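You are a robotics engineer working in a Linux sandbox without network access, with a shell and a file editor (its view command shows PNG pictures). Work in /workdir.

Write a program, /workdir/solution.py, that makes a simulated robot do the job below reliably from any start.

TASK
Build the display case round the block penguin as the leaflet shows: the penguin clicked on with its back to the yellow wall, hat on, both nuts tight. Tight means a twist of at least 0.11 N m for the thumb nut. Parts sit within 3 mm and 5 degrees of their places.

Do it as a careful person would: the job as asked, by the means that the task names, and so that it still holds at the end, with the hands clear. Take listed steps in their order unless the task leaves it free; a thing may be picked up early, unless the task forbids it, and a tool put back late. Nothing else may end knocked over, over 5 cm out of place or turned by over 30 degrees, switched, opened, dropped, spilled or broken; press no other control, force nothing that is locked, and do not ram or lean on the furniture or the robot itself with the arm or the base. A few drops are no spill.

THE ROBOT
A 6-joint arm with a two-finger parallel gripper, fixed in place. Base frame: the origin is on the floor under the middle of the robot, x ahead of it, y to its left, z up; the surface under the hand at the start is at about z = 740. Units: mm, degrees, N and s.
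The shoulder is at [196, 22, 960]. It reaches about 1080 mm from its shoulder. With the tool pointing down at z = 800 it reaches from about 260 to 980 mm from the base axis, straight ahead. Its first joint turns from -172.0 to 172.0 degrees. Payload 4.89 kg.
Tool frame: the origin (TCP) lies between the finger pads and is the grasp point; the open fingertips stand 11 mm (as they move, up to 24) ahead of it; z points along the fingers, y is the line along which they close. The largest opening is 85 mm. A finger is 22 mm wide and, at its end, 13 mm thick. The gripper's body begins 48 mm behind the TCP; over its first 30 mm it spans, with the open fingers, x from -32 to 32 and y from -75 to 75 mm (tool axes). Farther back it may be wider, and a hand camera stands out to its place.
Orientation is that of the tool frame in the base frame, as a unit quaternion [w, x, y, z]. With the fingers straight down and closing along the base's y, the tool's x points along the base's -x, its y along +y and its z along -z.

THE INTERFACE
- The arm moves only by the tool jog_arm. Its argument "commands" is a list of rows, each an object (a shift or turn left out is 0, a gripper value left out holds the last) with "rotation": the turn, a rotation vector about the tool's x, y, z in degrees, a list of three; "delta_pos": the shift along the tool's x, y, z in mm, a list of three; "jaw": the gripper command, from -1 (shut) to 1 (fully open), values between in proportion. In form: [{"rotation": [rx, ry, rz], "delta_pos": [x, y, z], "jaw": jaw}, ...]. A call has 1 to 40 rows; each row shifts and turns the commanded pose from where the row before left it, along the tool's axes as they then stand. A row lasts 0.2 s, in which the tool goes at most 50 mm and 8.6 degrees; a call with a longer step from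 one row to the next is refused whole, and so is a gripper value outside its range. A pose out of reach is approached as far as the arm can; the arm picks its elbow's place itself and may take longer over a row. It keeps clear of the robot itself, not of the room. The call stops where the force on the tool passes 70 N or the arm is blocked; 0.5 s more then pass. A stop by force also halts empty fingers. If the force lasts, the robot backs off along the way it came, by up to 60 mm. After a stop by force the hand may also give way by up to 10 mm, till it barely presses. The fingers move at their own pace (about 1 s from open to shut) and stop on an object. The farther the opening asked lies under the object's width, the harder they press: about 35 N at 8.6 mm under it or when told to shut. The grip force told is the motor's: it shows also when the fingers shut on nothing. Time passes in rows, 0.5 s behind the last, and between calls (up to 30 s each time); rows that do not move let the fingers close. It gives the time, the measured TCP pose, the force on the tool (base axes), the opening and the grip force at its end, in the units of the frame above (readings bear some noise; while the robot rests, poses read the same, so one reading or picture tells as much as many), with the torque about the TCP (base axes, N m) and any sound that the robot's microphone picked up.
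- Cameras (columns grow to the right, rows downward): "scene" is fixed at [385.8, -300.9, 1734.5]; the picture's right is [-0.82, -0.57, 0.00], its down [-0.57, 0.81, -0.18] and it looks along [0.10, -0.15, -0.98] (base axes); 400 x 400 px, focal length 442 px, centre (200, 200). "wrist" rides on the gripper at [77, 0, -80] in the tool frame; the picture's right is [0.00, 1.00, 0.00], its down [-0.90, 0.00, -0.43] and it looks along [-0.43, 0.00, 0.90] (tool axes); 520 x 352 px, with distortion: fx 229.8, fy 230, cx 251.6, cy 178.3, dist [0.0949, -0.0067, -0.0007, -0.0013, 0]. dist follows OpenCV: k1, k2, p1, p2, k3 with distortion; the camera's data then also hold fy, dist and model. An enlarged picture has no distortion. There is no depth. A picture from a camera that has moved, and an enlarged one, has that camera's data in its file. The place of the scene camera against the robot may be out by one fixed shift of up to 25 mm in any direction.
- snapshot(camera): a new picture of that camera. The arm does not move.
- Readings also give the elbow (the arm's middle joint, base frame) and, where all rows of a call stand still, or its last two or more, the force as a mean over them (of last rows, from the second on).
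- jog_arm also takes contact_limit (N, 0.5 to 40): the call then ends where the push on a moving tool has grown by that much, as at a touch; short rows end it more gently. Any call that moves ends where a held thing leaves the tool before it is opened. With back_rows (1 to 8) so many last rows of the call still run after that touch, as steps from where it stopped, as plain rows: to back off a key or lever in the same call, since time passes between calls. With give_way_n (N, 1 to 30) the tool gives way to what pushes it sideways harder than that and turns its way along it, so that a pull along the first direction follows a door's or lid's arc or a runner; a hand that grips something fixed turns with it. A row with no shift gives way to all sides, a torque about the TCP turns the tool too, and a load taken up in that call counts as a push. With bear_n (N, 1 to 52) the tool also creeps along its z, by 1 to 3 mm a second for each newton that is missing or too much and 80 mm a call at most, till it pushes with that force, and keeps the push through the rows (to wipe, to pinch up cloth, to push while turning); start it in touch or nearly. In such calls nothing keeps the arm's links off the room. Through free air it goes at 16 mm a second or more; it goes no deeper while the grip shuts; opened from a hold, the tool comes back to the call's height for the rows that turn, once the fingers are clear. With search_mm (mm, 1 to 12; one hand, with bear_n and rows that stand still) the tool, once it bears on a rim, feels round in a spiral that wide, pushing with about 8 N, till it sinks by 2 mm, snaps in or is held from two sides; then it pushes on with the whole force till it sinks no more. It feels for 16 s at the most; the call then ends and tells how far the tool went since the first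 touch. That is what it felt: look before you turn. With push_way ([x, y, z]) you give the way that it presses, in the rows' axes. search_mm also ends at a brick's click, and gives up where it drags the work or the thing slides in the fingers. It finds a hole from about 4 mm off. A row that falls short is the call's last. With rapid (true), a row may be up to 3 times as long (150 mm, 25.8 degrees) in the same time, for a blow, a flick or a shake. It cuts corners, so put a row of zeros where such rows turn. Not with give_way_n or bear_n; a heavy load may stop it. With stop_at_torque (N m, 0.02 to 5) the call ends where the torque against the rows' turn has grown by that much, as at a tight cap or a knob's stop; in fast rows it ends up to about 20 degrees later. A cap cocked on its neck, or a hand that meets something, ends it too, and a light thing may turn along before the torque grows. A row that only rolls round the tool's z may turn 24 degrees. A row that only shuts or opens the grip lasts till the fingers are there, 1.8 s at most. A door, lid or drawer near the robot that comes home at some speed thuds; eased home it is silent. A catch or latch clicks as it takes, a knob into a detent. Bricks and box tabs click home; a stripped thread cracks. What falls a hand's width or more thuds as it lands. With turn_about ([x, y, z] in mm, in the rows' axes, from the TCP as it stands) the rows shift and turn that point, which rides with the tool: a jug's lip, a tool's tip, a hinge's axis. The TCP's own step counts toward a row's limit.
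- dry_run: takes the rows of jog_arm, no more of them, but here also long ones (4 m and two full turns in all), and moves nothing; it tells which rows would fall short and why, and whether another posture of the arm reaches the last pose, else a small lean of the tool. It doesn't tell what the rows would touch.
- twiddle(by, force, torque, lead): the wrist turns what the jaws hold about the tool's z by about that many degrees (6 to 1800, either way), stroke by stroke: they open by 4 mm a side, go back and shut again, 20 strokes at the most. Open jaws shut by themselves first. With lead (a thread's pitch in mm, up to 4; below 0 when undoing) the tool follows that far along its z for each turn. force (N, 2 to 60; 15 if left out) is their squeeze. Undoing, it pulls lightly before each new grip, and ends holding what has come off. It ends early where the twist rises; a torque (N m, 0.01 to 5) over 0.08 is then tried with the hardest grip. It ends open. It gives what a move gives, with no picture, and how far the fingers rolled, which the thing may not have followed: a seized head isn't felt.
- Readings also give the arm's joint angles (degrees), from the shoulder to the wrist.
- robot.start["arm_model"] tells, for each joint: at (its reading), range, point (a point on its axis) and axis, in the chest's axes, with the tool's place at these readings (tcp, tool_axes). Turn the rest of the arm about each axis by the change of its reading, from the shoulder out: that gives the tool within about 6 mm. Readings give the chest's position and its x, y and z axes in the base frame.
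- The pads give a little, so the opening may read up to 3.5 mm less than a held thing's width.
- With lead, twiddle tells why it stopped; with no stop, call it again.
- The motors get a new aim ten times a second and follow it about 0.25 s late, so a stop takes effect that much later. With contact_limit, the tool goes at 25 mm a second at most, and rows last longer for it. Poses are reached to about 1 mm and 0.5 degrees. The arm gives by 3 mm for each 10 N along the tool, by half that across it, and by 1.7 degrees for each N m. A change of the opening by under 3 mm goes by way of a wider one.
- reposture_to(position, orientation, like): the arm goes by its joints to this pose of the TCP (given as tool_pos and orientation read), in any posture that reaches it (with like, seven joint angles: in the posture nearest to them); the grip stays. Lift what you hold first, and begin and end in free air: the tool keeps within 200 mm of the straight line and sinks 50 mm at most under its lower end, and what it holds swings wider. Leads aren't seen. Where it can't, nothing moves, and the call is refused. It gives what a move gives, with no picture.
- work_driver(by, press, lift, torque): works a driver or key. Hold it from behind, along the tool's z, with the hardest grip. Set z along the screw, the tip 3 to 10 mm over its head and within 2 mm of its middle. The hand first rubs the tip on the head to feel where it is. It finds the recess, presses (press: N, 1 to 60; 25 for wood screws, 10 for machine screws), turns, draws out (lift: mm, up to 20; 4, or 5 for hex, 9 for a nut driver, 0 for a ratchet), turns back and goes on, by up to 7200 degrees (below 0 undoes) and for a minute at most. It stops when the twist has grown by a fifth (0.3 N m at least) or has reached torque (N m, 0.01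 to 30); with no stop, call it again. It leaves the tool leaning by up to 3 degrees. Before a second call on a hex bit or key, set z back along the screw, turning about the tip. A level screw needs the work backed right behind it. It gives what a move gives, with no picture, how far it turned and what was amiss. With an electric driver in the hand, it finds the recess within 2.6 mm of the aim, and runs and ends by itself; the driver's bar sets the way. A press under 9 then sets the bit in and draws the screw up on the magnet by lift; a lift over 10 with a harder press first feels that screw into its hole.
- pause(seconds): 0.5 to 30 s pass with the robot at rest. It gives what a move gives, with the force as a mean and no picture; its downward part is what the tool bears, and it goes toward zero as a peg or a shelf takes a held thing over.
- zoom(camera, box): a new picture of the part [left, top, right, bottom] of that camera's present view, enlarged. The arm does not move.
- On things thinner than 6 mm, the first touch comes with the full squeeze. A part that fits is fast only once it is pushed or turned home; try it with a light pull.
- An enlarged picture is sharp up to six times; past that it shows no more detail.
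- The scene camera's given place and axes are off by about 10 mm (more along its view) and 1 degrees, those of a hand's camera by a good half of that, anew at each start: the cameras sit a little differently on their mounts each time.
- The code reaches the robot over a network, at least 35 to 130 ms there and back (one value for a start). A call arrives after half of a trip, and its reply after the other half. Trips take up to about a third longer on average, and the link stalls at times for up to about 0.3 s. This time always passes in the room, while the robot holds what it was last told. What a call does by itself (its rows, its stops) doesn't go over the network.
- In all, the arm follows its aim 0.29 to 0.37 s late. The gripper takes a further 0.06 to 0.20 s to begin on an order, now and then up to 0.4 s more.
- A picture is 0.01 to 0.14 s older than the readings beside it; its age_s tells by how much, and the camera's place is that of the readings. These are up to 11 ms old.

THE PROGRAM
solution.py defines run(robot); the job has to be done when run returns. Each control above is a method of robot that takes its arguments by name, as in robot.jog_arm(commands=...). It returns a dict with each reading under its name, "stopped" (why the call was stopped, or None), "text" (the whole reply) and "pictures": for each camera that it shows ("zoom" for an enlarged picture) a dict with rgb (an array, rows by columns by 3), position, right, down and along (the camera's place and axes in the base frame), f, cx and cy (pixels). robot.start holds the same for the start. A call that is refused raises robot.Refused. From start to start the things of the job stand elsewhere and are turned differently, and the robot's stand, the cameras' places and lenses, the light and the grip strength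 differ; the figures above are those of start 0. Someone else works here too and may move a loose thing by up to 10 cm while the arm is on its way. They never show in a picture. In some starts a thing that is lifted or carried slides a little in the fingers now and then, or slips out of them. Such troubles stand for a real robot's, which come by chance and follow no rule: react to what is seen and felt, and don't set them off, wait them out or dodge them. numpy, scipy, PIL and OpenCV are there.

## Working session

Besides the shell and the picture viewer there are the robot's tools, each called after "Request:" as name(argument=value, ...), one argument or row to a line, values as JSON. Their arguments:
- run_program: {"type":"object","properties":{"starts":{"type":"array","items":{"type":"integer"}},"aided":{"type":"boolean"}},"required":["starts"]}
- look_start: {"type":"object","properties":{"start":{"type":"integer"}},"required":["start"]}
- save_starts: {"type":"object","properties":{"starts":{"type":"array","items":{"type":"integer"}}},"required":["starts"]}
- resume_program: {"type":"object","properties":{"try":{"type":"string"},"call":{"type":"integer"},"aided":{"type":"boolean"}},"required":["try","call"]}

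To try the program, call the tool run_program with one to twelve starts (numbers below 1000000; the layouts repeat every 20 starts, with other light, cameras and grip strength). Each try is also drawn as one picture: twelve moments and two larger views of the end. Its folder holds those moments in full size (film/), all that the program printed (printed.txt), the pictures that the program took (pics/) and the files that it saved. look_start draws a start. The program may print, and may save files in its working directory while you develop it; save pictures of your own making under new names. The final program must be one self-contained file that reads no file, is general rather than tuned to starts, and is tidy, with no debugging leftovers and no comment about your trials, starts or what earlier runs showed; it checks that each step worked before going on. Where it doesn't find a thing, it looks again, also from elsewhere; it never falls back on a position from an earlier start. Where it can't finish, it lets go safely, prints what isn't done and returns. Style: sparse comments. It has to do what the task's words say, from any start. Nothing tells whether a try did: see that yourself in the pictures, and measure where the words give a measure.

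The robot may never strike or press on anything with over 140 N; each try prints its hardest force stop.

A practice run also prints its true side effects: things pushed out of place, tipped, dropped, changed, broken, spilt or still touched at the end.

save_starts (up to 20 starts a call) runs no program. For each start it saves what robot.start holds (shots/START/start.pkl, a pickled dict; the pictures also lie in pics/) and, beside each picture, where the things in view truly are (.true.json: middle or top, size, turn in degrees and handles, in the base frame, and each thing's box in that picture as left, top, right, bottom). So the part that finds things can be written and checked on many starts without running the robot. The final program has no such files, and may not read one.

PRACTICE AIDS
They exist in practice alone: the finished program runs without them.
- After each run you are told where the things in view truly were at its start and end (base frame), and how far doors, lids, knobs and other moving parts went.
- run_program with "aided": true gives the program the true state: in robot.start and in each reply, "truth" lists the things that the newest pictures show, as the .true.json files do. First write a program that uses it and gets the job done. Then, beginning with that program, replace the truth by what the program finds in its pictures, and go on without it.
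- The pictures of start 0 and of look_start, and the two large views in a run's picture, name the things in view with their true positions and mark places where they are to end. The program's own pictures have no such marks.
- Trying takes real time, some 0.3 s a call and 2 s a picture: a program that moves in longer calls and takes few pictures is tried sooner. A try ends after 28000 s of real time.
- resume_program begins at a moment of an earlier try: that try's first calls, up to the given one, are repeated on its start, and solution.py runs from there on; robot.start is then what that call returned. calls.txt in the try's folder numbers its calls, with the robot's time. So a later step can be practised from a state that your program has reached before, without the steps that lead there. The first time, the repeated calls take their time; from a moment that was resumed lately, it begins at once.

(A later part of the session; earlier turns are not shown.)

View /workdir/v/a.png

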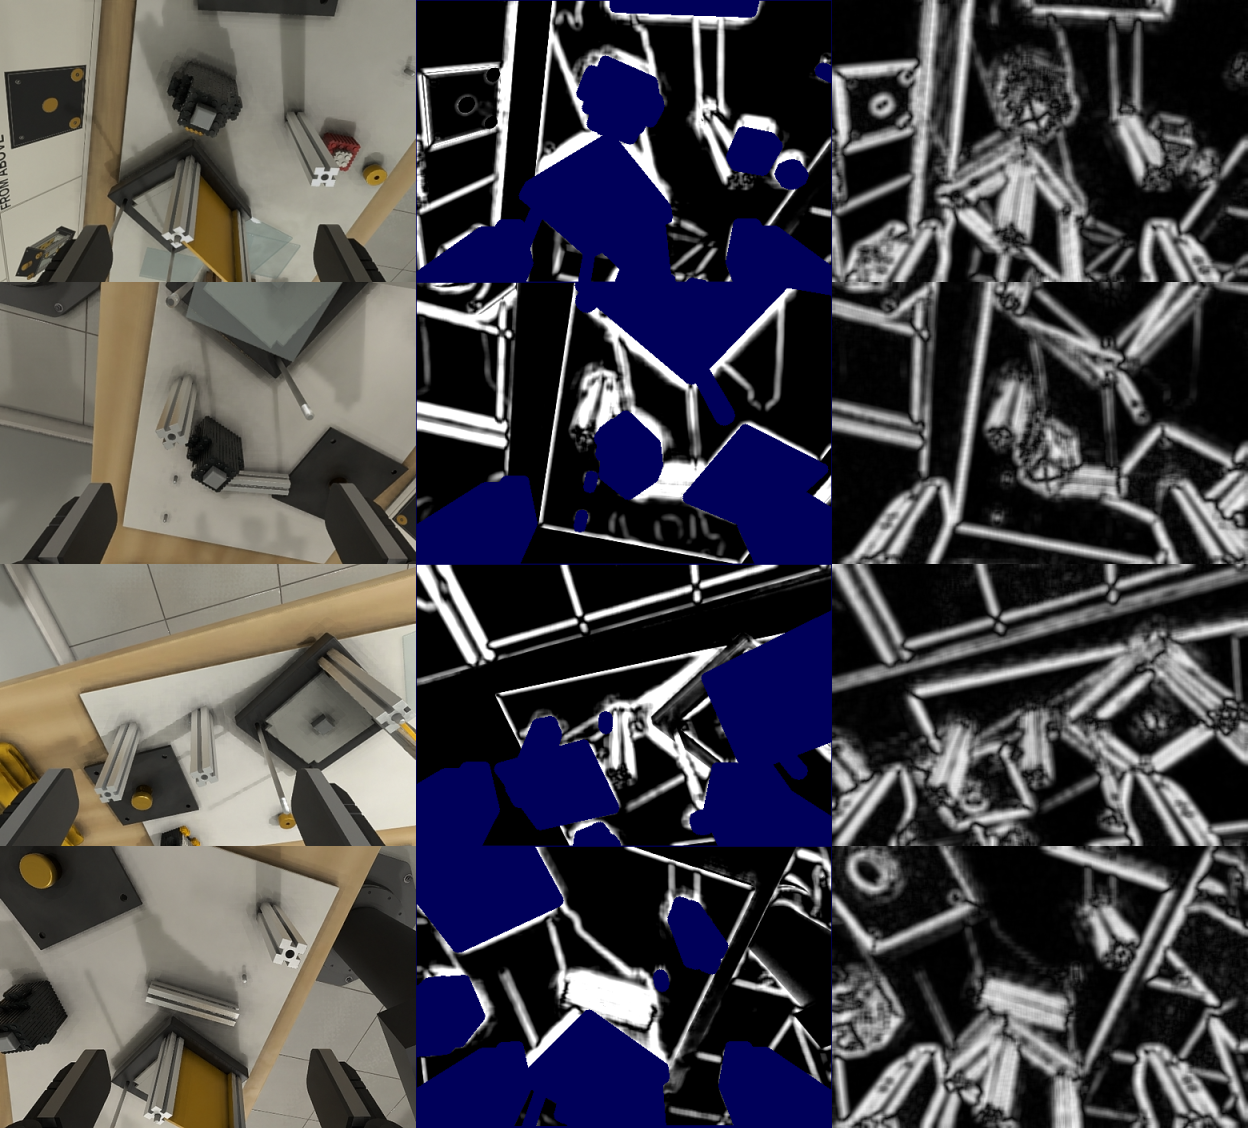

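```bash
cd /workdir && wc src/*.py && cat mk.sh && cat src/g_job.py
```

```text
  160   755  6007 src/a_geom.py
  105   812  5562 src/b_models.py
  186  1211  9216 src/c_fit.py
  187  1233 10037 src/d_find.py
  145   722  6206 src/e_arm.py
  320  2095 17299 src/f_bench.py
  374  2214 18899 src/g_job.py
 1477  9042 73226 total
cd /workdir; cat src/[a-g]_*.py "$@" > solution.py; python3 -m pyflakes solution.py 2>/dev/null; python3 -c "compile(open('solution.py').read(),'s','exec')"


# ---------------------------------------------------------------- the job

class Pinch:
    """Two opposite faces of a part, by their half length and span of height, and where to take them."""

    def __init__(self, headings, width, half, span, tips, aside=0.0, cost=0.0):
        self.headings, self.width, self.tips, self.cost = headings, width, tips, cost
        self.asides = sorted({0, aside, -aside})
        self.face = lattice(np.linspace(-half, half, 13), np.linspace(*span, 25)).reshape(-1, 3)[:, [0, 2, 1]]


SQUARE, ROUND = range(0, 360, 90), range(0, 360, 15)
PINCHES = {
    PENGUIN: [Pinch((90, 270), 33, 16, (43, 66), (45.5, 50), 6), Pinch((0, 180), 33, 16, (10, 66), (55.5, 20), 6, 4)],
    HAT: [Pinch(SQUARE, 33, 16, (0, 18), (3.5, 6, 9, -1), 6)],
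    POST: [Pinch(SQUARE, 18, 8, (0, 100), (64, 76, 82))],
    PANE: [Pinch((0, 180), 3, 40, (0, 99), (71, 78), 15)],
    LID: [Pinch(ROUND, 26, 1, (5, 27), (8.5, 14))],
    NUT: [Pinch(ROUND, 22, 1, (3, 14), (3.3, 5.5, 8.5, -3), 5)]}
LEANS = [0] + [s * a for a in (8, 16, 24, 34, 45, 56, 67, 112, 124, 135, 146) for s in (-1, 1)]
STEEPEST = 68.0
NUDGES = [(0, 0), (0, 0), (1.2, 0), (-1.2, 0), (0, 1.2), (0, -1.2)]
BRICKS, BRICK_SQUEEZE, FULL_SQUEEZE_MM = (PENGUIN, HAT), 24.0, 8.6
TWIST, LEAD = 0.17, 1.5


class Grip:
    """A pose of the hand in a part's frame, and the part's width there."""

    def __init__(self, pose, width, cost):
        self.pose, self.width, self.cost = pose, width, cost


@functools.cache
def grips(model):
    """All grips that lay the pads well on the part, the plainest first."""
    found = []
    for pinch in PINCHES[model]:
        reach = tip_reach(pinch.width)
        for (k, z), x, lean in itertools.product(enumerate(pinch.tips), pinch.asides, LEANS):
            G = shift(x, 0, z + 6) @ turn(y=lean) @ shift(z=reach - 6) @ DOWN
            P = apply(inv(G), pinch.face)
            covered = P[(np.abs(P[:, 0]) < 10) & (P[:, 2] < reach)]
            shut = clearance(hand_model(pinch.width + 3), turn(z=pinch.headings[0]) @ G, [(model, np.eye(4))], 1)
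            if len(covered) and np.ptp(covered, axis=0).max() > 5 and shut > 0.5:
                cost = pinch.cost + 0.1 * min(abs(lean), 180 - abs(lean)) + (lean != 0) + 0.9 * (x != 0) + 2.0 * k
                found += [Grip(turn(z=heading) @ G, pinch.width, cost) for heading in pinch.headings]
    return sorted(found, key=lambda g: g.cost)


def overlap(model, hold, width):
    """How far the fingertips reach over a part so held."""
    return tip_reach(width) - apply(hold, model.corners)[:, 2].min()


class Choice:
    def __init__(self, merit, what, opening):
        self.merit, self.what, self.opening = merit, what, opening


class Job(Bench):
    def __init__(self, robot):
        super().__init__(robot)
        self.first_hold = self.width = None
        self.arm.grip(0)
        self.strength = self.arm.squeeze

    # ------------------------------------------------------------ planning

    def room(self, part, hand, T, width, margins, enough):
        """The best opening for the hand round the part at T, by the room that it leaves."""
        if lean_of(hand) > STEEPEST or not self.possible(hand, width):
            return None
        others, best = self.things(part), None
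        back = hand @ shift(z=-overlap(part.model, inv(hand) @ T, width) - 12)
        if not self.possible(back, width + margins[0]):
            return None
        for k, opening in enumerate(width + m for m in margins):
            model, room = hand_model(opening), enough
            if best and best.merit >= enough - k:
                break
            if not self.possible(hand, opening) or clearance(model, hand, [(part.model, T)], 1) < 0.9:
                continue
            for U in [hand] + [back, raised(hand, 25), raised(back, 40)] * int(lean_of(hand) > 5):
                room = clearance(model, U, others, room)
            room = clearance(WRIST, self.arm.unrolled(hand[:3, 3], hand[:3, 2]), others, room + 10) - 10
            if room > 0.8 and (best is None or room - k > best.merit):
                best = Choice(room - k, hand, opening)
        return best

    def seats(self, part):
        turns = [turn(z=yaw) for yaw in range(0, 360, SYMMETRY[part.model] * (2 if part.model is NUT else 1))]
        return [self.plinth.T @ part.seat @ U for U in turns]

    def parking(self, part):
        """Free places where the part can stand upright."""
        model, others = part.model, self.things(part)
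        if model in (POST, PANE):
            free = [T for T in self.stations(model) if clearance(model, T, others[1:], 5) > 4]
            return [T @ turn(z=yaw) for T in free for yaw in range(0, 360, SYMMETRY[model])]
        spots = [self.board @ shift(*p) for p in lattice(range(-240, 241, 30), range(-90, 91, 30)).reshape(-1, 3)]
        room = [clearance(model, T, others, 70) - gap(T, self.arm.aim) / 30 for T in spots]
        return [spots[k] @ turn(z=yaw) for k in np.argsort(room)[-3:] for yaw in range(0, 360, 45)]

    def best_goal(self, part, hold, width, goals, on_plinth):
        best = None
        if hold[2, 2] > 0:  # taken from below, the part can only be laid on its side
            side = max((turn(*s * 90 * hold[1, :3]) for s in (-1, 1)), key=lambda U: -(U @ inv(hold))[2, 2])
            side = raised(side, -apply(side, part.model.corners)[:, 2].min())
            goals = [T @ side for T in goals if not on_plinth]
        for goal in goals:
            hand = goal @ inv(hold)
            if on_plinth and part.model is NUT and (lean_of(hand) > 4 or abs(hold[0, 3]) > 2):
                continue
            choice = self.room(part, hand, goal, width, (11, 7), 4)
            if choice:
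                above = raised(hand, part.entry + 4)
                others = self.blockers(above, self.plinth, part) + [(part.model, above @ hold)]
                seen = on_plinth and self.sight(above, choice.opening, self.case(), self.plinth.T, others)
                merit = choice.merit + min(seen / 150, 1) - abs(self.arm.roll(hand)) / (60 if part.model is NUT else 200)
                if best is None or merit > best.merit:
                    best = Choice(merit, goal, choice.opening)
        return best

    def plan(self, part):
        """The best grip that leads to the part's seat, or else to a place where it can be taken anew."""
        for on_plinth in (True, False):
            goals, best = self.seats(part) if on_plinth else self.parking(part), None
            for grip in grips(part.model):
                if best and 13 - grip.cost < best.merit + 0.4:
                    break
                if grip.pose[2, 2] > 0 and (on_plinth or part.T[2, 2] > -0.6):
                    continue
                take = self.room(part, part.T @ grip.pose, part.T, grip.width, (18, 12, 7), 8)
                if take and (best is None or take.merit + 5 - grip.cost > best.merit + 0.4):
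                    put = self.best_goal(part, inv(grip.pose), grip.width, goals, on_plinth)
                    if put and (best is None or take.merit + put.merit - grip.cost > best.merit):
                        best = Choice(take.merit + put.merit - grip.cost, grip, take.opening)
            if best:
                return best
        raise Failed(f'the {part.name} cannot be grasped')

    # ------------------------------------------------------------ taking a part

    def pick(self, part, choice):
        arm, model, G, width = self.arm, part.model, choice.what.pose, choice.what.width
        self.travel(part.T @ G @ shift(z=-overlap(model, inv(G), width) - 12), choice.opening)
        view = self.camera.shoot(apply(part.T, model.corners))
        fit = fit_edges(model, part.T, [view], [1, 1, 0, 0, 0, 0.7], 3, level_pivot(model, part.T),
                        self.blockers(view.hand, part))
        if not fit.good(0.4, 15):
            raise Failed(f'the {part.name} is no longer where it was')
        part.T = fit.T
        if not arm.move(part.T @ G, step=4, settle=2, contact_limit=6) and gap(arm.at, part.T @ G) > 2:
            raise Failed(f'the hand met something beside the {part.name}')
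        before = inv(arm.at) @ part.T
        arm.grip(width - FULL_SQUEEZE_MM * BRICK_SQUEEZE / self.strength if model in BRICKS else 0)
        self.held, self.width, self.hold = part, width, shift(*(before - inv(G))[:3, 3] * [1, 0, 1]) @ inv(G)
        if not self.holding():
            self.held = None
            arm.grip(choice.opening)
            raise Failed(f'the fingers missed the {part.name}')
        view = self.camera.shoot(apply(part.T, model.corners))
        fit = self.fit_hold(view, view.hand @ self.hold, [0.8, 0.3, 0.1, 0.2, 0.15, 2 if model is LID else 0.5], 2.5)
        self.first_hold = self.hold = inv(view.hand) @ fit.T if fit.good(0.5, 15) else self.hold
        way = part.T[:3, 2] if tilt_of(part.T) < 5 and part.T[2, 2] > 0 else np.array([0, 0, 1])
        if not arm.move(shift(*way * 28) @ arm.aim, step=4, contact_limit=15):
            raise Failed(f'the {part.name} would not lift')

    def holding(self):
        return max(self.width - 3, 1.2) < self.arm.opening < self.width + 3 and self.arm.squeeze > 6

    def fit_hold(self, view, T, sigma, reach):
        pivot = inv(T) @ view.hand @ shift(z=8)
        return fit_edges(self.held.model, T, [view], sigma, reach, pivot, self.blockers(view.hand, self.held), None)

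    def check_hold(self, view, doubt=False):
        """Finds whether the part has slid or swung in the fingers; a swing takes more to believe."""
        model, first, last = self.held.model, view.hand @ self.first_hold, view.hand @ self.hold
        across = 0.12 + max(tilt_of(self.first_hold), lean_of(view.hand)) / 25
        starts = [last] + [raised(first, -d) for d in np.arange(4, overlap(model, self.first_hold, self.width), 7)]
        best = self.fit_hold(view, last, [0.1, 0.3, 0.3, 0.1, 0.1, 0.3], 1.5)
        for swing, gain in [(0.1, 1.1)] + [(3, 1.08 if doubt else 1.35)] * (model is not NUT):
            if best.share ** 2 * gain < 1:
                fit = max((self.fit_hold(view, T, [across, 0.3, 3, 0.2, swing, 0.5], 6) for T in starts), key=Fit.merit)
                best = fit if fit.merit() > gain * best.merit() else best
        if best.good(0.4, 12):
            self.hold = inv(view.hand) @ best.T
        return best

    # ------------------------------------------------------------ fitting a part

    def observe(self, doubt=False):
        """Takes a picture and brings the held part's and the plinth's poses up to date."""
        part = self.held
        if not self.holding():
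            raise Failed(f'the {part.name} slipped out')
        view = self.camera.shoot(np.vstack([apply(self.arm.at @ self.hold @ U, part.model.corners)
                                            for U in (np.eye(4), shift(z=-12))] + [apply(self.plinth.T, PLINTH.corners)]))
        self.check_hold(view, doubt)
        self.track_plinth([view])

    def offset(self, place):
        """The held part's pose in the frame of its place on the plinth."""
        return inv(self.plinth.T @ place) @ self.arm.aim @ self.hold

    def height(self, place):
        return (inv(self.plinth.T @ place) @ self.arm.at @ self.hold)[2, 3]

    def line_up(self, place, height, doubt):
        """Brings the held part's lower end over its place."""
        for _ in range(3):
            self.arm.move(raised(self.plinth.T @ place, height) @ inv(self.hold), step=3, settle=3, contact_limit=5)
            self.observe(doubt)
            miss = self.offset(place)
            if np.hypot(*miss[:2, 3]) < 0.7 and abs(miss[2, 3] - height) < 3 and np.linalg.norm(rotvec(miss)) < 1.2:
                return

    def sink(self, place, height, limit):
        """Lowers the held part to that height over its place; False if it met something first."""
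        depth = self.offset(place)[2, 3] - height
        return self.arm.move(raised(self.arm.aim, -depth), step=4 if depth > 30 else 1.2, contact_limit=limit)

    def click_home(self, place):
        for limit in (12, 20, 28):
            if 'snap' not in self.arm.heard:
                self.sink(place, -2 - limit / 3, limit)
        if 'snap' in self.arm.heard:
            return True
        self.observe()
        return self.height(place) < 1

    def slide_home(self, part, place):
        """Slides a post or pane down; its foot is leant outward, to pass the edge of the case's floor."""
        if not self.sink(place, FLOOR - BASE + 6, 8) and not self.sink(place, FLOOR - BASE + 6, 14):
            return False
        top = self.plinth.T @ shift(*part.seat[:2, 3], POST_TOP)
        upright = raised(self.arm.aim, FLOOR - BASE + 4 - self.offset(place)[2, 3])
        for angle in (0.4, 1.0, 1.8):
            lean = turn(*angle * np.cross(unit(part.seat[:3, 3] * [1, 1, 0]), [0, 0, 1]))
            self.arm.move(top @ lean @ inv(top) @ upright, step=2, contact_limit=10)
            self.sink(place, -3, 4)
            if self.height(place) < 2:
                break
        return True

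    def enter(self, part, place):
        """Feels the part into its place and presses it home; False if it stands on a rim."""
        if part.model is NUT:
            return not self.sink(place, part.entry - 6, 4)
        for limit in (8, 16) if part.model in BRICKS else (4, 8):
            self.sink(place, part.entry - 7.5, limit)
            if self.height(place) < part.entry - 3.5:
                break
        else:
            return False
        if part.model in BRICKS:
            return self.click_home(place)
        if part.model is not LID:
            return self.slide_home(part, place)
        for limit in (8, 14):
            self.sink(place, -5, limit)
            if self.height(place) < 2.5:
                break
        return self.height(place) < 6

    def insert(self, part, goal):
        arm, place = self.arm, inv(self.plinth.T) @ goal
        self.travel(raised(goal, part.entry + 28 + 70 * (part.model is PENGUIN)) @ inv(self.hold))
        self.observe()
        for attempt, nudge in enumerate(NUDGES):
            self.line_up(place @ shift(*nudge), part.entry + 4, attempt > 0)
            if self.enter(part, place):
                return True
            arm.move(raised(arm.aim, part.entry + 4 - self.offset(place)[2, 3]), step=3, contact_limit=8)
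        return False

    def release(self, opening):
        arm, part = self.arm, self.held
        if arm.force[2] > 4:
            arm.move(raised(arm.aim, arm.force[2] / 4), step=3)
        part.T, self.held = arm.aim @ self.hold, None
        arm.grip(opening)
        arm.move(arm.aim @ shift(z=-overlap(part.model, self.hold, self.width) - 12), step=5, contact_limit=6)

    def set_down(self, part):
        put = self.best_goal(part, self.hold, self.width, self.parking(part), False)
        if put is None:
            raise Failed(f'there is no place to put the {part.name} down')
        self.travel(raised(put.what, 50) @ inv(self.hold))
        self.check_hold(self.camera.shoot(apply(self.arm.at @ self.hold, part.model.corners), 15))
        self.arm.move(raised(put.what, 24) @ inv(self.hold), step=4, contact_limit=5)
        self.arm.move(raised(put.what, -4) @ inv(self.hold), step=1.5, contact_limit=3)
        self.release(put.opening)

    def tighten(self, part):
        arm = self.arm
        for _ in range(8):
            arm.read(self.robot.twiddle(by=1200, force=15, torque=TWIST, lead=LEAD))
            arm.aim, self.held, stopped = arm.at.copy(), None, arm.stopped or ''
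            seat = self.plinth.T @ part.seat
            view = self.camera.shoot(apply(seat, NUT.corners), 16)
            fit = max((fit_edges(NUT, raised(seat, z), [view], [0.5, 0.5, 2, 0, 0, 0], 3, ground='dark')
                       for z in (0, 3, 6, 9, 12)), key=Fit.merit)
            if not fit.good(0.55, 15) or 'nothing' in stopped:
                part.T, part.fallen = None, True
                raise Failed(f'the {part.name} did not take the thread')
            part.T = fit.T
            if 'rose to the torque' in stopped and (inv(seat) @ fit.T)[2, 3] < 2.5:
                arm.move(raised(arm.aim, 25), step=5, contact_limit=6)
                return
            tips = max(fit.T[2, 3] + 1, seat[2, 3] + 5)
            hand = arm.unrolled(np.r_[fit.T[:2, 3], tips + tip_reach(22)], DOWN[:3, 2])
            arm.move(hand @ turn(z=arm.roll(arm.aim)), step=2, settle=2, contact_limit=5)
        raise Failed(f'the {part.name} did not get tight')

    def inspect(self, part):
        """Whether the part is seen to sit in its place."""
        views = self.close_views(part, np.vstack([apply(p.T, p.model.corners) for p in (part, self.plinth)]), 6)
        self.track_plinth(views)
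        seat = min(self.seats(part), key=lambda T: np.linalg.norm(rotvec(inv(T) @ part.T)))
        fit = fit_edges(part.model, seat, views, [0.7, 0.7, 2, 0.7, 0.7, 2], 4, others=self.blockers(None, part),
                        ground='dark' if part.model is NUT else None)
        miss = inv(seat) @ fit.T
        part.placed = bool(fit.good(0.4, 15) and gap(seat, fit.T) < 2.5 and np.linalg.norm(rotvec(miss)) < 4.5)
        if part.placed:
            part.T = seat
        return part.placed

    def recover(self, part):
        arm = self.arm
        if self.held and not self.holding():
            self.held, part.T, part.fallen = None, None, True
        if self.aloft(arm.aim)[2, 3] > arm.aim[2, 3] + 1:
            arm.move(raised(arm.aim, 40) if self.held else arm.aim @ shift(z=-40), step=4, contact_limit=10)

    def assemble(self, part):
        for attempt in range(4):
            try:
                if not self.held:
                    self.locate(part)
                    self.pick(part, self.plan(part))
                put = self.best_goal(part, self.hold, self.width, self.seats(part), True)
                if put is None or not self.insert(part, put.what):
                    self.set_down(part)
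                    continue
                if part.model is NUT:
                    self.tighten(part)
                else:
                    self.release(put.opening)
                if self.inspect(part):
                    return
            except Moved:
                self.recover(part)
                self.locate(self.plinth)
            except Failed as trouble:
                print(f'{part.name}: {trouble}')
                self.recover(part)
                if 'not found' in str(trouble):
                    break
        raise Failed(f'the {part.name} could not be fitted')


def run(robot):
    job = Job(robot)
    try:
        job.take_stock()
        for part in job.parts:
            job.assemble(part)
        print('The case is built.')
    except Failed as trouble:
        print(f'Stopped: {trouble}. Not done:', ', '.join(p.name for p in job.parts if not p.placed))
```

```bash
cd /workdir && cat src/f_bench.py
```

```text
# ---------------------------------------------------------------- keeping track of what is where

ALOFT, OPEN = 175.0, 85
SYMMETRY = {PLINTH: 360, PENGUIN: 360, HAT: 90, POST: 90, PANE: 180, LID: 90, NUT: 15}
FALLS = {PLINTH: [], PENGUIN: [(90, 0), (-90, 0), (0, 90), (0, -90), (180, 0)], HAT: [(90, 0), (180, 0), (150, 0)],
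         POST: [(90, 0), (70, 0), (45, 0), (20, 0)], PANE: [(0, 90)] + [(tilt, 0) for tilt in range(15, 91, 15)],
         LID: [(25, 0), (-25, 0), (0, 25), (0, -25), (160, 0)], NUT: [(90, 0), (180, 0)]}
SEARCH_ORDER = [LID, PLINTH, HAT, PENGUIN, NUT, POST, PANE]
FAINT = (POST, PANE)


def attitudes(model, fallen):
    """The ways the model may stand, and with fallen also lie or lean."""
    return ([rot([0, 0, yaw]) for yaw in range(0, SYMMETRY[model], 15)]
            + [rot([0, 0, yaw]) @ rot([*tilt, 0]) for tilt in FALLS[model] * fallen for yaw in range(0, 360, 15)])


def level_pivot(model, T):
    """The model's middle with the base's axes, in the model's frame."""
    return inv(T) @ shift(*apply(T, model.centre))


class Part:
    def __init__(self, name, model, seat=None, entry=0.0):
        """seat is its place on the plinth, entry the height above that at which it engages."""
        self.name, self.model, self.seat, self.entry = name, model, seat, entry
        self.T, self.placed, self.fallen = None, False, False


class Bench:
    def __init__(self, robot):
        self.robot, self.arm = robot, Arm(robot)
        self.camera = Camera(robot, self.arm)
        self.plinth = Part('plinth', PLINTH)
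        sides = dict(left=-CORNER, right=CORNER)
        self.parts = [
            Part('penguin', PENGUIN, shift(z=FLOOR + 1), PEG), Part('hat', HAT, shift(z=FLOOR + 1 + HEAD), PEG),
            *[Part(f'{side} post', POST, shift(x, -CORNER, BASE), ROD_TOP - BASE) for side, x in sides.items()],
            *[Part(f'{side} pane', PANE, shift(x, 0, BASE) @ turn(z=90), POST_TOP - BASE) for side, x in sides.items()],
            Part('front pane', PANE, shift(0, -CORNER, BASE), POST_TOP - BASE),
            Part('lid', LID, shift(z=POST_TOP), ROD_TOP - POST_TOP),
            *[Part(f'{side} nut', NUT, shift(x, -CORNER, LID_TOP), ROD_TOP - LID_TOP) for side, x in sides.items()]]
        self.lid = self.parts[-3]
        self.board = self.white = None
        self.held = self.hold = None

    def things(self, *without):
        return [(RACKS, self.board)] + [(p.model, p.T) for p in (self.plinth, *self.parts)
                                        if p.T is not None and p is not self.held and p not in without]

    def load(self, hand):
        return [(self.held.model, hand @ self.hold)] if self.held else []

    def blockers(self, hand, *without):
        return [t for t in self.things(*without) + self.load(hand) * (self.held not in without) if t[0] is not PANE]

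    def set_pose(self, part, T):
        if part is self.plinth and part.T is not None:
            for p in self.parts:
                if p.placed:
                    p.T = T @ inv(part.T) @ p.T
        part.T = T

    def case(self):
        return CLOSED if self.lid.placed else PLINTH

    def stations(self, model):
        return [self.board @ shift(*p) for p in {POST: PINS, PANE: SLOTS}.get(model, [])]

    # ------------------------------------------------------------ getting about

    def aloft(self, T, extra=0.0):
        lowest = min(apply(U, m.corners)[:, 2].min() for m, U in [(hand_model(0), T), *self.load(T)])
        T = raised(T, max(0, self.board[2, 3] + ALOFT + extra - lowest))
        for _ in range(12):
            if self.arm.stretch(T) > SPAN:
                T = shift(*-10 * unit(T[:2, 3])) @ T
        return T

    def possible(self, T, opening):
        """Whether the arm reaches the pose and keeps off the table and what stands round the board."""
        wrist = self.arm.unrolled(T[:3, 3], T[:3, 2])
        P = np.vstack([apply(T, hand_model(opening).skin), apply(wrist, WRIST.corners)])
        return self.arm.reaches(T) and (KEEP_OUT.depth(apply(inv(self.board), P)).min(0) > [2.3, 2.3, 5, 5]).all()

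    def first_possible(self, poses):
        return itertools.islice((T for T in poses if self.possible(T, OPEN)), 1)

    def travel(self, goal, opening=None):
        arm = self.arm
        extra = 25.0 * (arm.aim[:3, 2] @ goal[:3, 2] < 0.9 and self.held is not None)
        up, over = self.aloft(arm.aim, extra), self.aloft(goal, extra)
        if not (arm.move(up, step=20, settle=0) and arm.move(over, settle=3, opening=opening)
                and (gap(over, goal) < 0.1 or arm.move(goal, step=5, contact_limit=8))):
            raise Failed(arm.stopped)

    def view_pose(self, target, heading, pitch, distance=200.0):
        T = self.camera.pose_for(target, distance, heading, pitch)
        way = (T @ self.camera.mount)[:3, 2]
        return shift(*way * (self.aloft(T)[2, 3] - T[2, 3] + 0.2) / way[2]) @ T

    def look(self, T, points=None, margin=6.0):
        self.travel(T, None if self.held else OPEN)
        return self.camera.shoot(points, margin)

    def sight(self, hand, opening, model, T, others):
        return len(visible_edges(model, T, self.camera.preview(hand, opening), others, 'board')[0])

    def close_views(self, part, points, margin):
        """Two pictures of the part from ways that differ and are little hidden."""
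        T, opening = part.T, round(self.arm.opening) if self.held else OPEN
        middle = apply(T, part.model.centre)
        poses = [self.view_pose(middle, heading, pitch) for heading in range(0, 360, 30) for pitch in (-14, 6)]
        poses = [U for U in poses if self.possible(U, opening)]
        seen = np.array([self.sight(U, opening, part.model, T, self.blockers(U, part)) for U in poses], float)
        views = []
        while len(views) < 2 and poses:
            rolls = np.array([abs(self.arm.roll(U) - self.arm.roll(self.arm.aim)) for U in poses])
            views.append(self.look(poses[np.argmax(seen * (1 - rolls / 900))], points, margin))
            other = [(U @ self.camera.mount)[:3, 2] @ views[-1].pose[:3, 2] < 0.88 for U in poses]
            poses, seen = list(itertools.compress(poses, other)), seen[other]
        if not views:
            raise Failed(f'the {part.name} is out of reach')
        return views

    # ------------------------------------------------------------ finding things

    def find_board(self):
        scene, level = self.robot.start['pictures']['scene'], 748.0
        middle = scene['position'] + scene['along'] * (level - scene['position'][2]) / scene['along'][2]
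        heading = np.degrees(np.arctan2(middle[1], middle[0]))
        for aside in (0, 200, -200):
            target = apply(shift(*middle) @ turn(z=heading), [-50, aside, 0])
            self.arm.move(self.camera.pose_for(target, 480, heading, -14), settle=3, opening=OPEN)
            view = self.camera.shoot()
            score, self.board = match_board(Shades(view, guess_white(view)), target)
            if score > 0.3:
                spots = view.project(apply(self.board, lattice(range(-280, 281, 20), range(-140, 141, 20))))
                self.white = np.median(sample(view.smooth, spots)[view.inside(spots)], axis=0)
                views = self.wide_views(0)
                fit = fit_edges(BOARD, self.board, views, [10, 10, 8, 0, 0, 2], 20, ground='wood')
                self.board = fit_edges(BOARD, fit.T, views, [4, 4, 4, 0, 0, 1], 8, ground='wood').T
                if fit.good(0.35):
                    return views
        raise Failed('the work board was not found')

    def wide_views(self, attempt):
        heading, y = [(90, 30), (-60, -30), (-120, -30), (30, 0), (150, 0)][attempt % 5]
        views = []
        for x in (-220, 0, 220):
            poses = [self.view_pose(apply(self.board, [x, y, 0]), yaw_of(self.board) + h, -14, 350)
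                     for h in (heading, heading + 30, heading - 30, 90)]
            views += [self.look(T) for T in self.first_possible(poses)]
        return views

    def spots(self, xs, ys):
        """Points of a lattice in the board's frame, on the board or on the table beside it."""
        P = lattice(xs, ys).reshape(-1, 3)
        P[(np.abs(P[:, :2]) > BOARD_HALF).any(1), 2] = -BOARD_THICK
        return apply(self.board, P)

    def spots_round(self, middle, reach, step, fallen):
        """Places round a point; what has fallen may also lie on other things or on top of the case."""
        x, y = apply(inv(self.board), middle)[:2]
        spots = self.spots(np.arange(x - reach, x + reach, step), np.arange(y - reach, y + reach, step))
        on_case = np.abs(apply(inv(self.plinth.T), spots)[:, :2]).max(1) < 75
        return np.vstack([spots] + [spots + [0, 0, FLOOR - 2], spots[on_case] + [0, 0, LID_TOP]] * fallen)

    def shades(self, views, known):
        return [Shades(v, self.white, known, self.load(v.hand)) for v in views]

    def shape(self, part):
        """The part's model; for the plinth, with what is already on it."""
        on = [p for p in self.parts if p.placed and p.model is not PANE and part is self.plinth]
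        solids = [Solid(apply(p.seat, s.points), s.colour) for p in on for s in p.model.solids]
        return Model(part.model.solids + solids, 1e3) if on else part.model

    def survey(self, views, missing=None, not_at=()):
        """Searches the pictures for every loose part that is not where it was."""
        loose = [p for p in (self.plinth, *self.parts) if not p.placed and p is not self.held]
        loose.sort(key=lambda p: SEARCH_ORDER.index(p.model))
        known, lost = [(p.model, p.T) for p in self.parts if p.placed and p.model is PANE], []
        for part in loose:
            model, faint = self.shape(part), part.model in (POST, PANE)
            if part.T is not None and part is not missing and (
                    faint or likeness(model, part.T[None], self.shades(views, known))[0] > 0.6):
                known.append((model, part.T))
            else:
                lost.append((part, model))
        for part, model in lost:
            step, side = model.radius / 4.5, 420 if part.fallen else 335
            spots = self.spots(np.arange(-side, side, step), np.arange(-200, 176, step))
            for T in not_at if part is missing else ():
                spots = spots[np.linalg.norm((spots - apply(T, model.centre))[:, :2], axis=1) > model.radius]
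            found = search(model, attitudes(part.model, part.fallen), spots, self.shades(views, known), 8)
            if found and found[0][0] > 0.3:
                self.set_pose(part, found[0][1])
                known.append((model, part.T))

    def rest(self, model, T, slack=1.0):
        """The pose laid flat on the board or the table if it is nearly so, else None."""
        up = T[:3, np.abs(T[2, :3]).argmax()]
        middle, lean = shift(*apply(T, model.centre)), np.degrees(np.cross(up * np.sign(up[2]), [0, 0, 1]))
        T = middle @ turn(*lean) @ inv(middle) @ T
        height = apply(T, model.corners)[:, 2].min() - self.board[2, 3]
        height += BOARD_THICK * (np.abs(apply(inv(self.board), middle[:3, 3])[:2]) > BOARD_HALF).any()
        propped = np.degrees(BOARD_THICK / 2 / model.half[np.abs(T[2, :3]) < 0.5].max())
        flat = np.linalg.norm(lean) < slack * max(0.55 * propped, 2.2) and abs(height) < slack * 2.5
        return raised(T, -height) if flat else None

    def variants(self, model, T):
        """Starting poses for an edge fit, from a rough pose of a fallen part."""
        poses = [T]
        if model is POST:
            level = np.degrees(np.arctan2(T[2, 1], T[2, 0]))
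            poses = [T @ turn(z=level + roll) for roll in (0, 30, 60)]
        flats = [self.rest(model, U, 7) for U in poses[:1 if tilt_of(T) > 45 else 3]]
        return poses + [U for U in flats if U is not None]

    def measure(self, part, starts, views, rough=False):
        """The best edge fit from any of these poses."""
        model, others, fits = part.model, self.blockers(views[0].hand, part, self.held), []
        racked = model is PANE and not part.fallen
        for T in starts:
            pivot = level_pivot(model, T)
            if rough:
                T = fit_edges(model, T, views, [6, 6, 4, 5, 5, 5], 12, pivot, others).T
            fit = fit_edges(model, T, views, [3, 3, 0.3 if racked else 2, 3, 3, 4], 5, pivot, others)
            fits.append(fit_edges(model, fit.T, views, [1, 1, 0.3 if racked else 1, 2, 2, 2], 2, pivot, others))
        fit = max(fits, key=Fit.merit)
        flat = self.rest(model, fit.T)
        if flat is not None and not (model is PANE and tilt_of(flat) < 45):
            fit = fit_edges(model, flat, views, [1, 1, 0.3, 0, 0, 2], 2, level_pivot(model, flat), others)
        return fit

    def examine(self, part):
        """Looks closely where the part is thought to be; True if it is there."""
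        views = self.close_views(part, apply(part.T, part.model.corners), 22)
        fit = self.measure(part, [part.T], views)
        if not fit.good(0.8) or part.model is PENGUIN:
            model, x, y = self.shape(part), *apply(inv(self.board) @ part.T, part.model.centre)[:2]
            near = np.arange(-2, 2.1, 0.25) * 14
            shades = self.shades(views, self.things(part, *(self.parts if part is self.plinth else [])))
            found = search(model, attitudes(part.model, part.fallen), self.spots(x + near, y + near), shades, 5, 8)
            fit = self.measure(part, [fit.T] + [T for _, T in found], views)
        if fit.good(0.5):
            self.set_pose(part, fit.T)
        return fit.good(0.5)

    def track_plinth(self, views):
        """Follows the plinth as it is nudged."""
        plinth = self.plinth
        others = self.blockers(views[0].hand, plinth, *[self.lid] * self.lid.placed)
        fit = fit_edges(self.case(), plinth.T, views, [0.7, 0.7, 0, 0, 0, 0.5], 1.5, others=others)
        if not fit.good(0.7, 30):
            wider = fit_edges(self.case(), plinth.T, views, [2, 2, 0, 0, 0, 1.5], 5, others=others)
            fit = wider if wider.merit() > 1.25 * fit.merit() else fit
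        if fit.good(0.5, 30):
            self.set_pose(plinth, fit.T)
        elif fit.count > 30 * fit.share or not fit.count:
            raise Moved('the plinth has moved')

    def locate(self, part):
        not_at = []
        for attempt in range(5):
            if part.T is not None and self.examine(part):
                return
            not_at += [part.T] * (attempt > 0 and part.T is not None)
            part.fallen |= attempt > 1
            self.survey(self.wide_views(attempt), part, not_at)
        raise Failed(f'the {part.name} was not found')

    def calibrate(self, wide):
        """Corrects the camera's mount from pictures of the plinth taken in many attitudes."""
        plinth, views, board_pixel = self.plinth, [], wide[0].project(self.board[:3, 3])
        middle = apply(plinth.T, [0, 0, 55])
        outward = np.degrees(np.arctan2(middle[1], middle[0]))
        for heading, pitch, aside in ((0, 22, 0), (0, -26, 0), (-80, -22, 90), (-80, 12, -70), (-150, -5, 0),
                                      (80, -22, -90), (100, 12, 50)):
            poses = [self.aloft(self.view_pose(middle, outward + heading + h, pitch) @ shift(y=aside))
                     for h in (0, 25, -25, 50, -50)]
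            views += [self.look(T, apply(plinth.T, PLINTH.corners), 18) for T in self.first_possible(poses)]
        others = self.blockers(None, plinth)
        fits = [(fit_edges(PLINTH, plinth.T, [v], [8, 8, 8, 0, 0, 3], 18, others=others), v) for v in views]
        fits = [(fit.T, v) for fit, v in fits if fit.good(0.6, 200)]
        if len(fits) < 4:
            return False
        # each picture shows the plinth displaced by the mount's error, turned as the camera is
        A = np.vstack([np.c_[np.eye(3), -v.pose[:3, :3]] for _, v in fits] + [0.1 * np.eye(6)[3:]])
        x = np.linalg.lstsq(A, np.concatenate([T[:3, 3] for T, _ in fits] + [np.zeros(3)]), rcond=None)[0]
        self.camera.error, T = shift(*x[3:]), frame(x[:3], fits[0][0][:3, :3])
        for reach in (6, 1.5):
            fit = fit_edges(PLINTH, T, [v for _, v in fits], [6, 6, 8, 0, 0, 3], reach, others=others, calibrate=True)
            T = fit.T
        if not fit.good(0.65, 500):
            self.camera.error = np.eye(4)
            return False
        plinth.T, self.board[:3, 3] = T, wide[0].on_plane(board_pixel, T[2, 3])
        for reach in (15, 4):
            self.board = fit_edges(BOARD, self.board, wide, [6, 6, 0, 0, 0, 1], reach, ground='wood').T
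        return True

    def reset_parts(self):
        stations = {model: iter(self.stations(model)) for model in SYMMETRY}
        for part in self.parts:
            part.T = next(stations[part.model], None)

    def take_stock(self):
        views, not_at = self.find_board(), []
        for attempt in range(1, 5):
            self.reset_parts()
            self.survey(views, self.plinth, not_at[1:])
            if self.plinth.T is not None and self.calibrate(views):
                self.reset_parts()
                return self.survey(views)
            not_at += [self.plinth.T] * (self.plinth.T is not None)
            views = self.wide_views(attempt)
        raise Failed('the plinth was not found')
```

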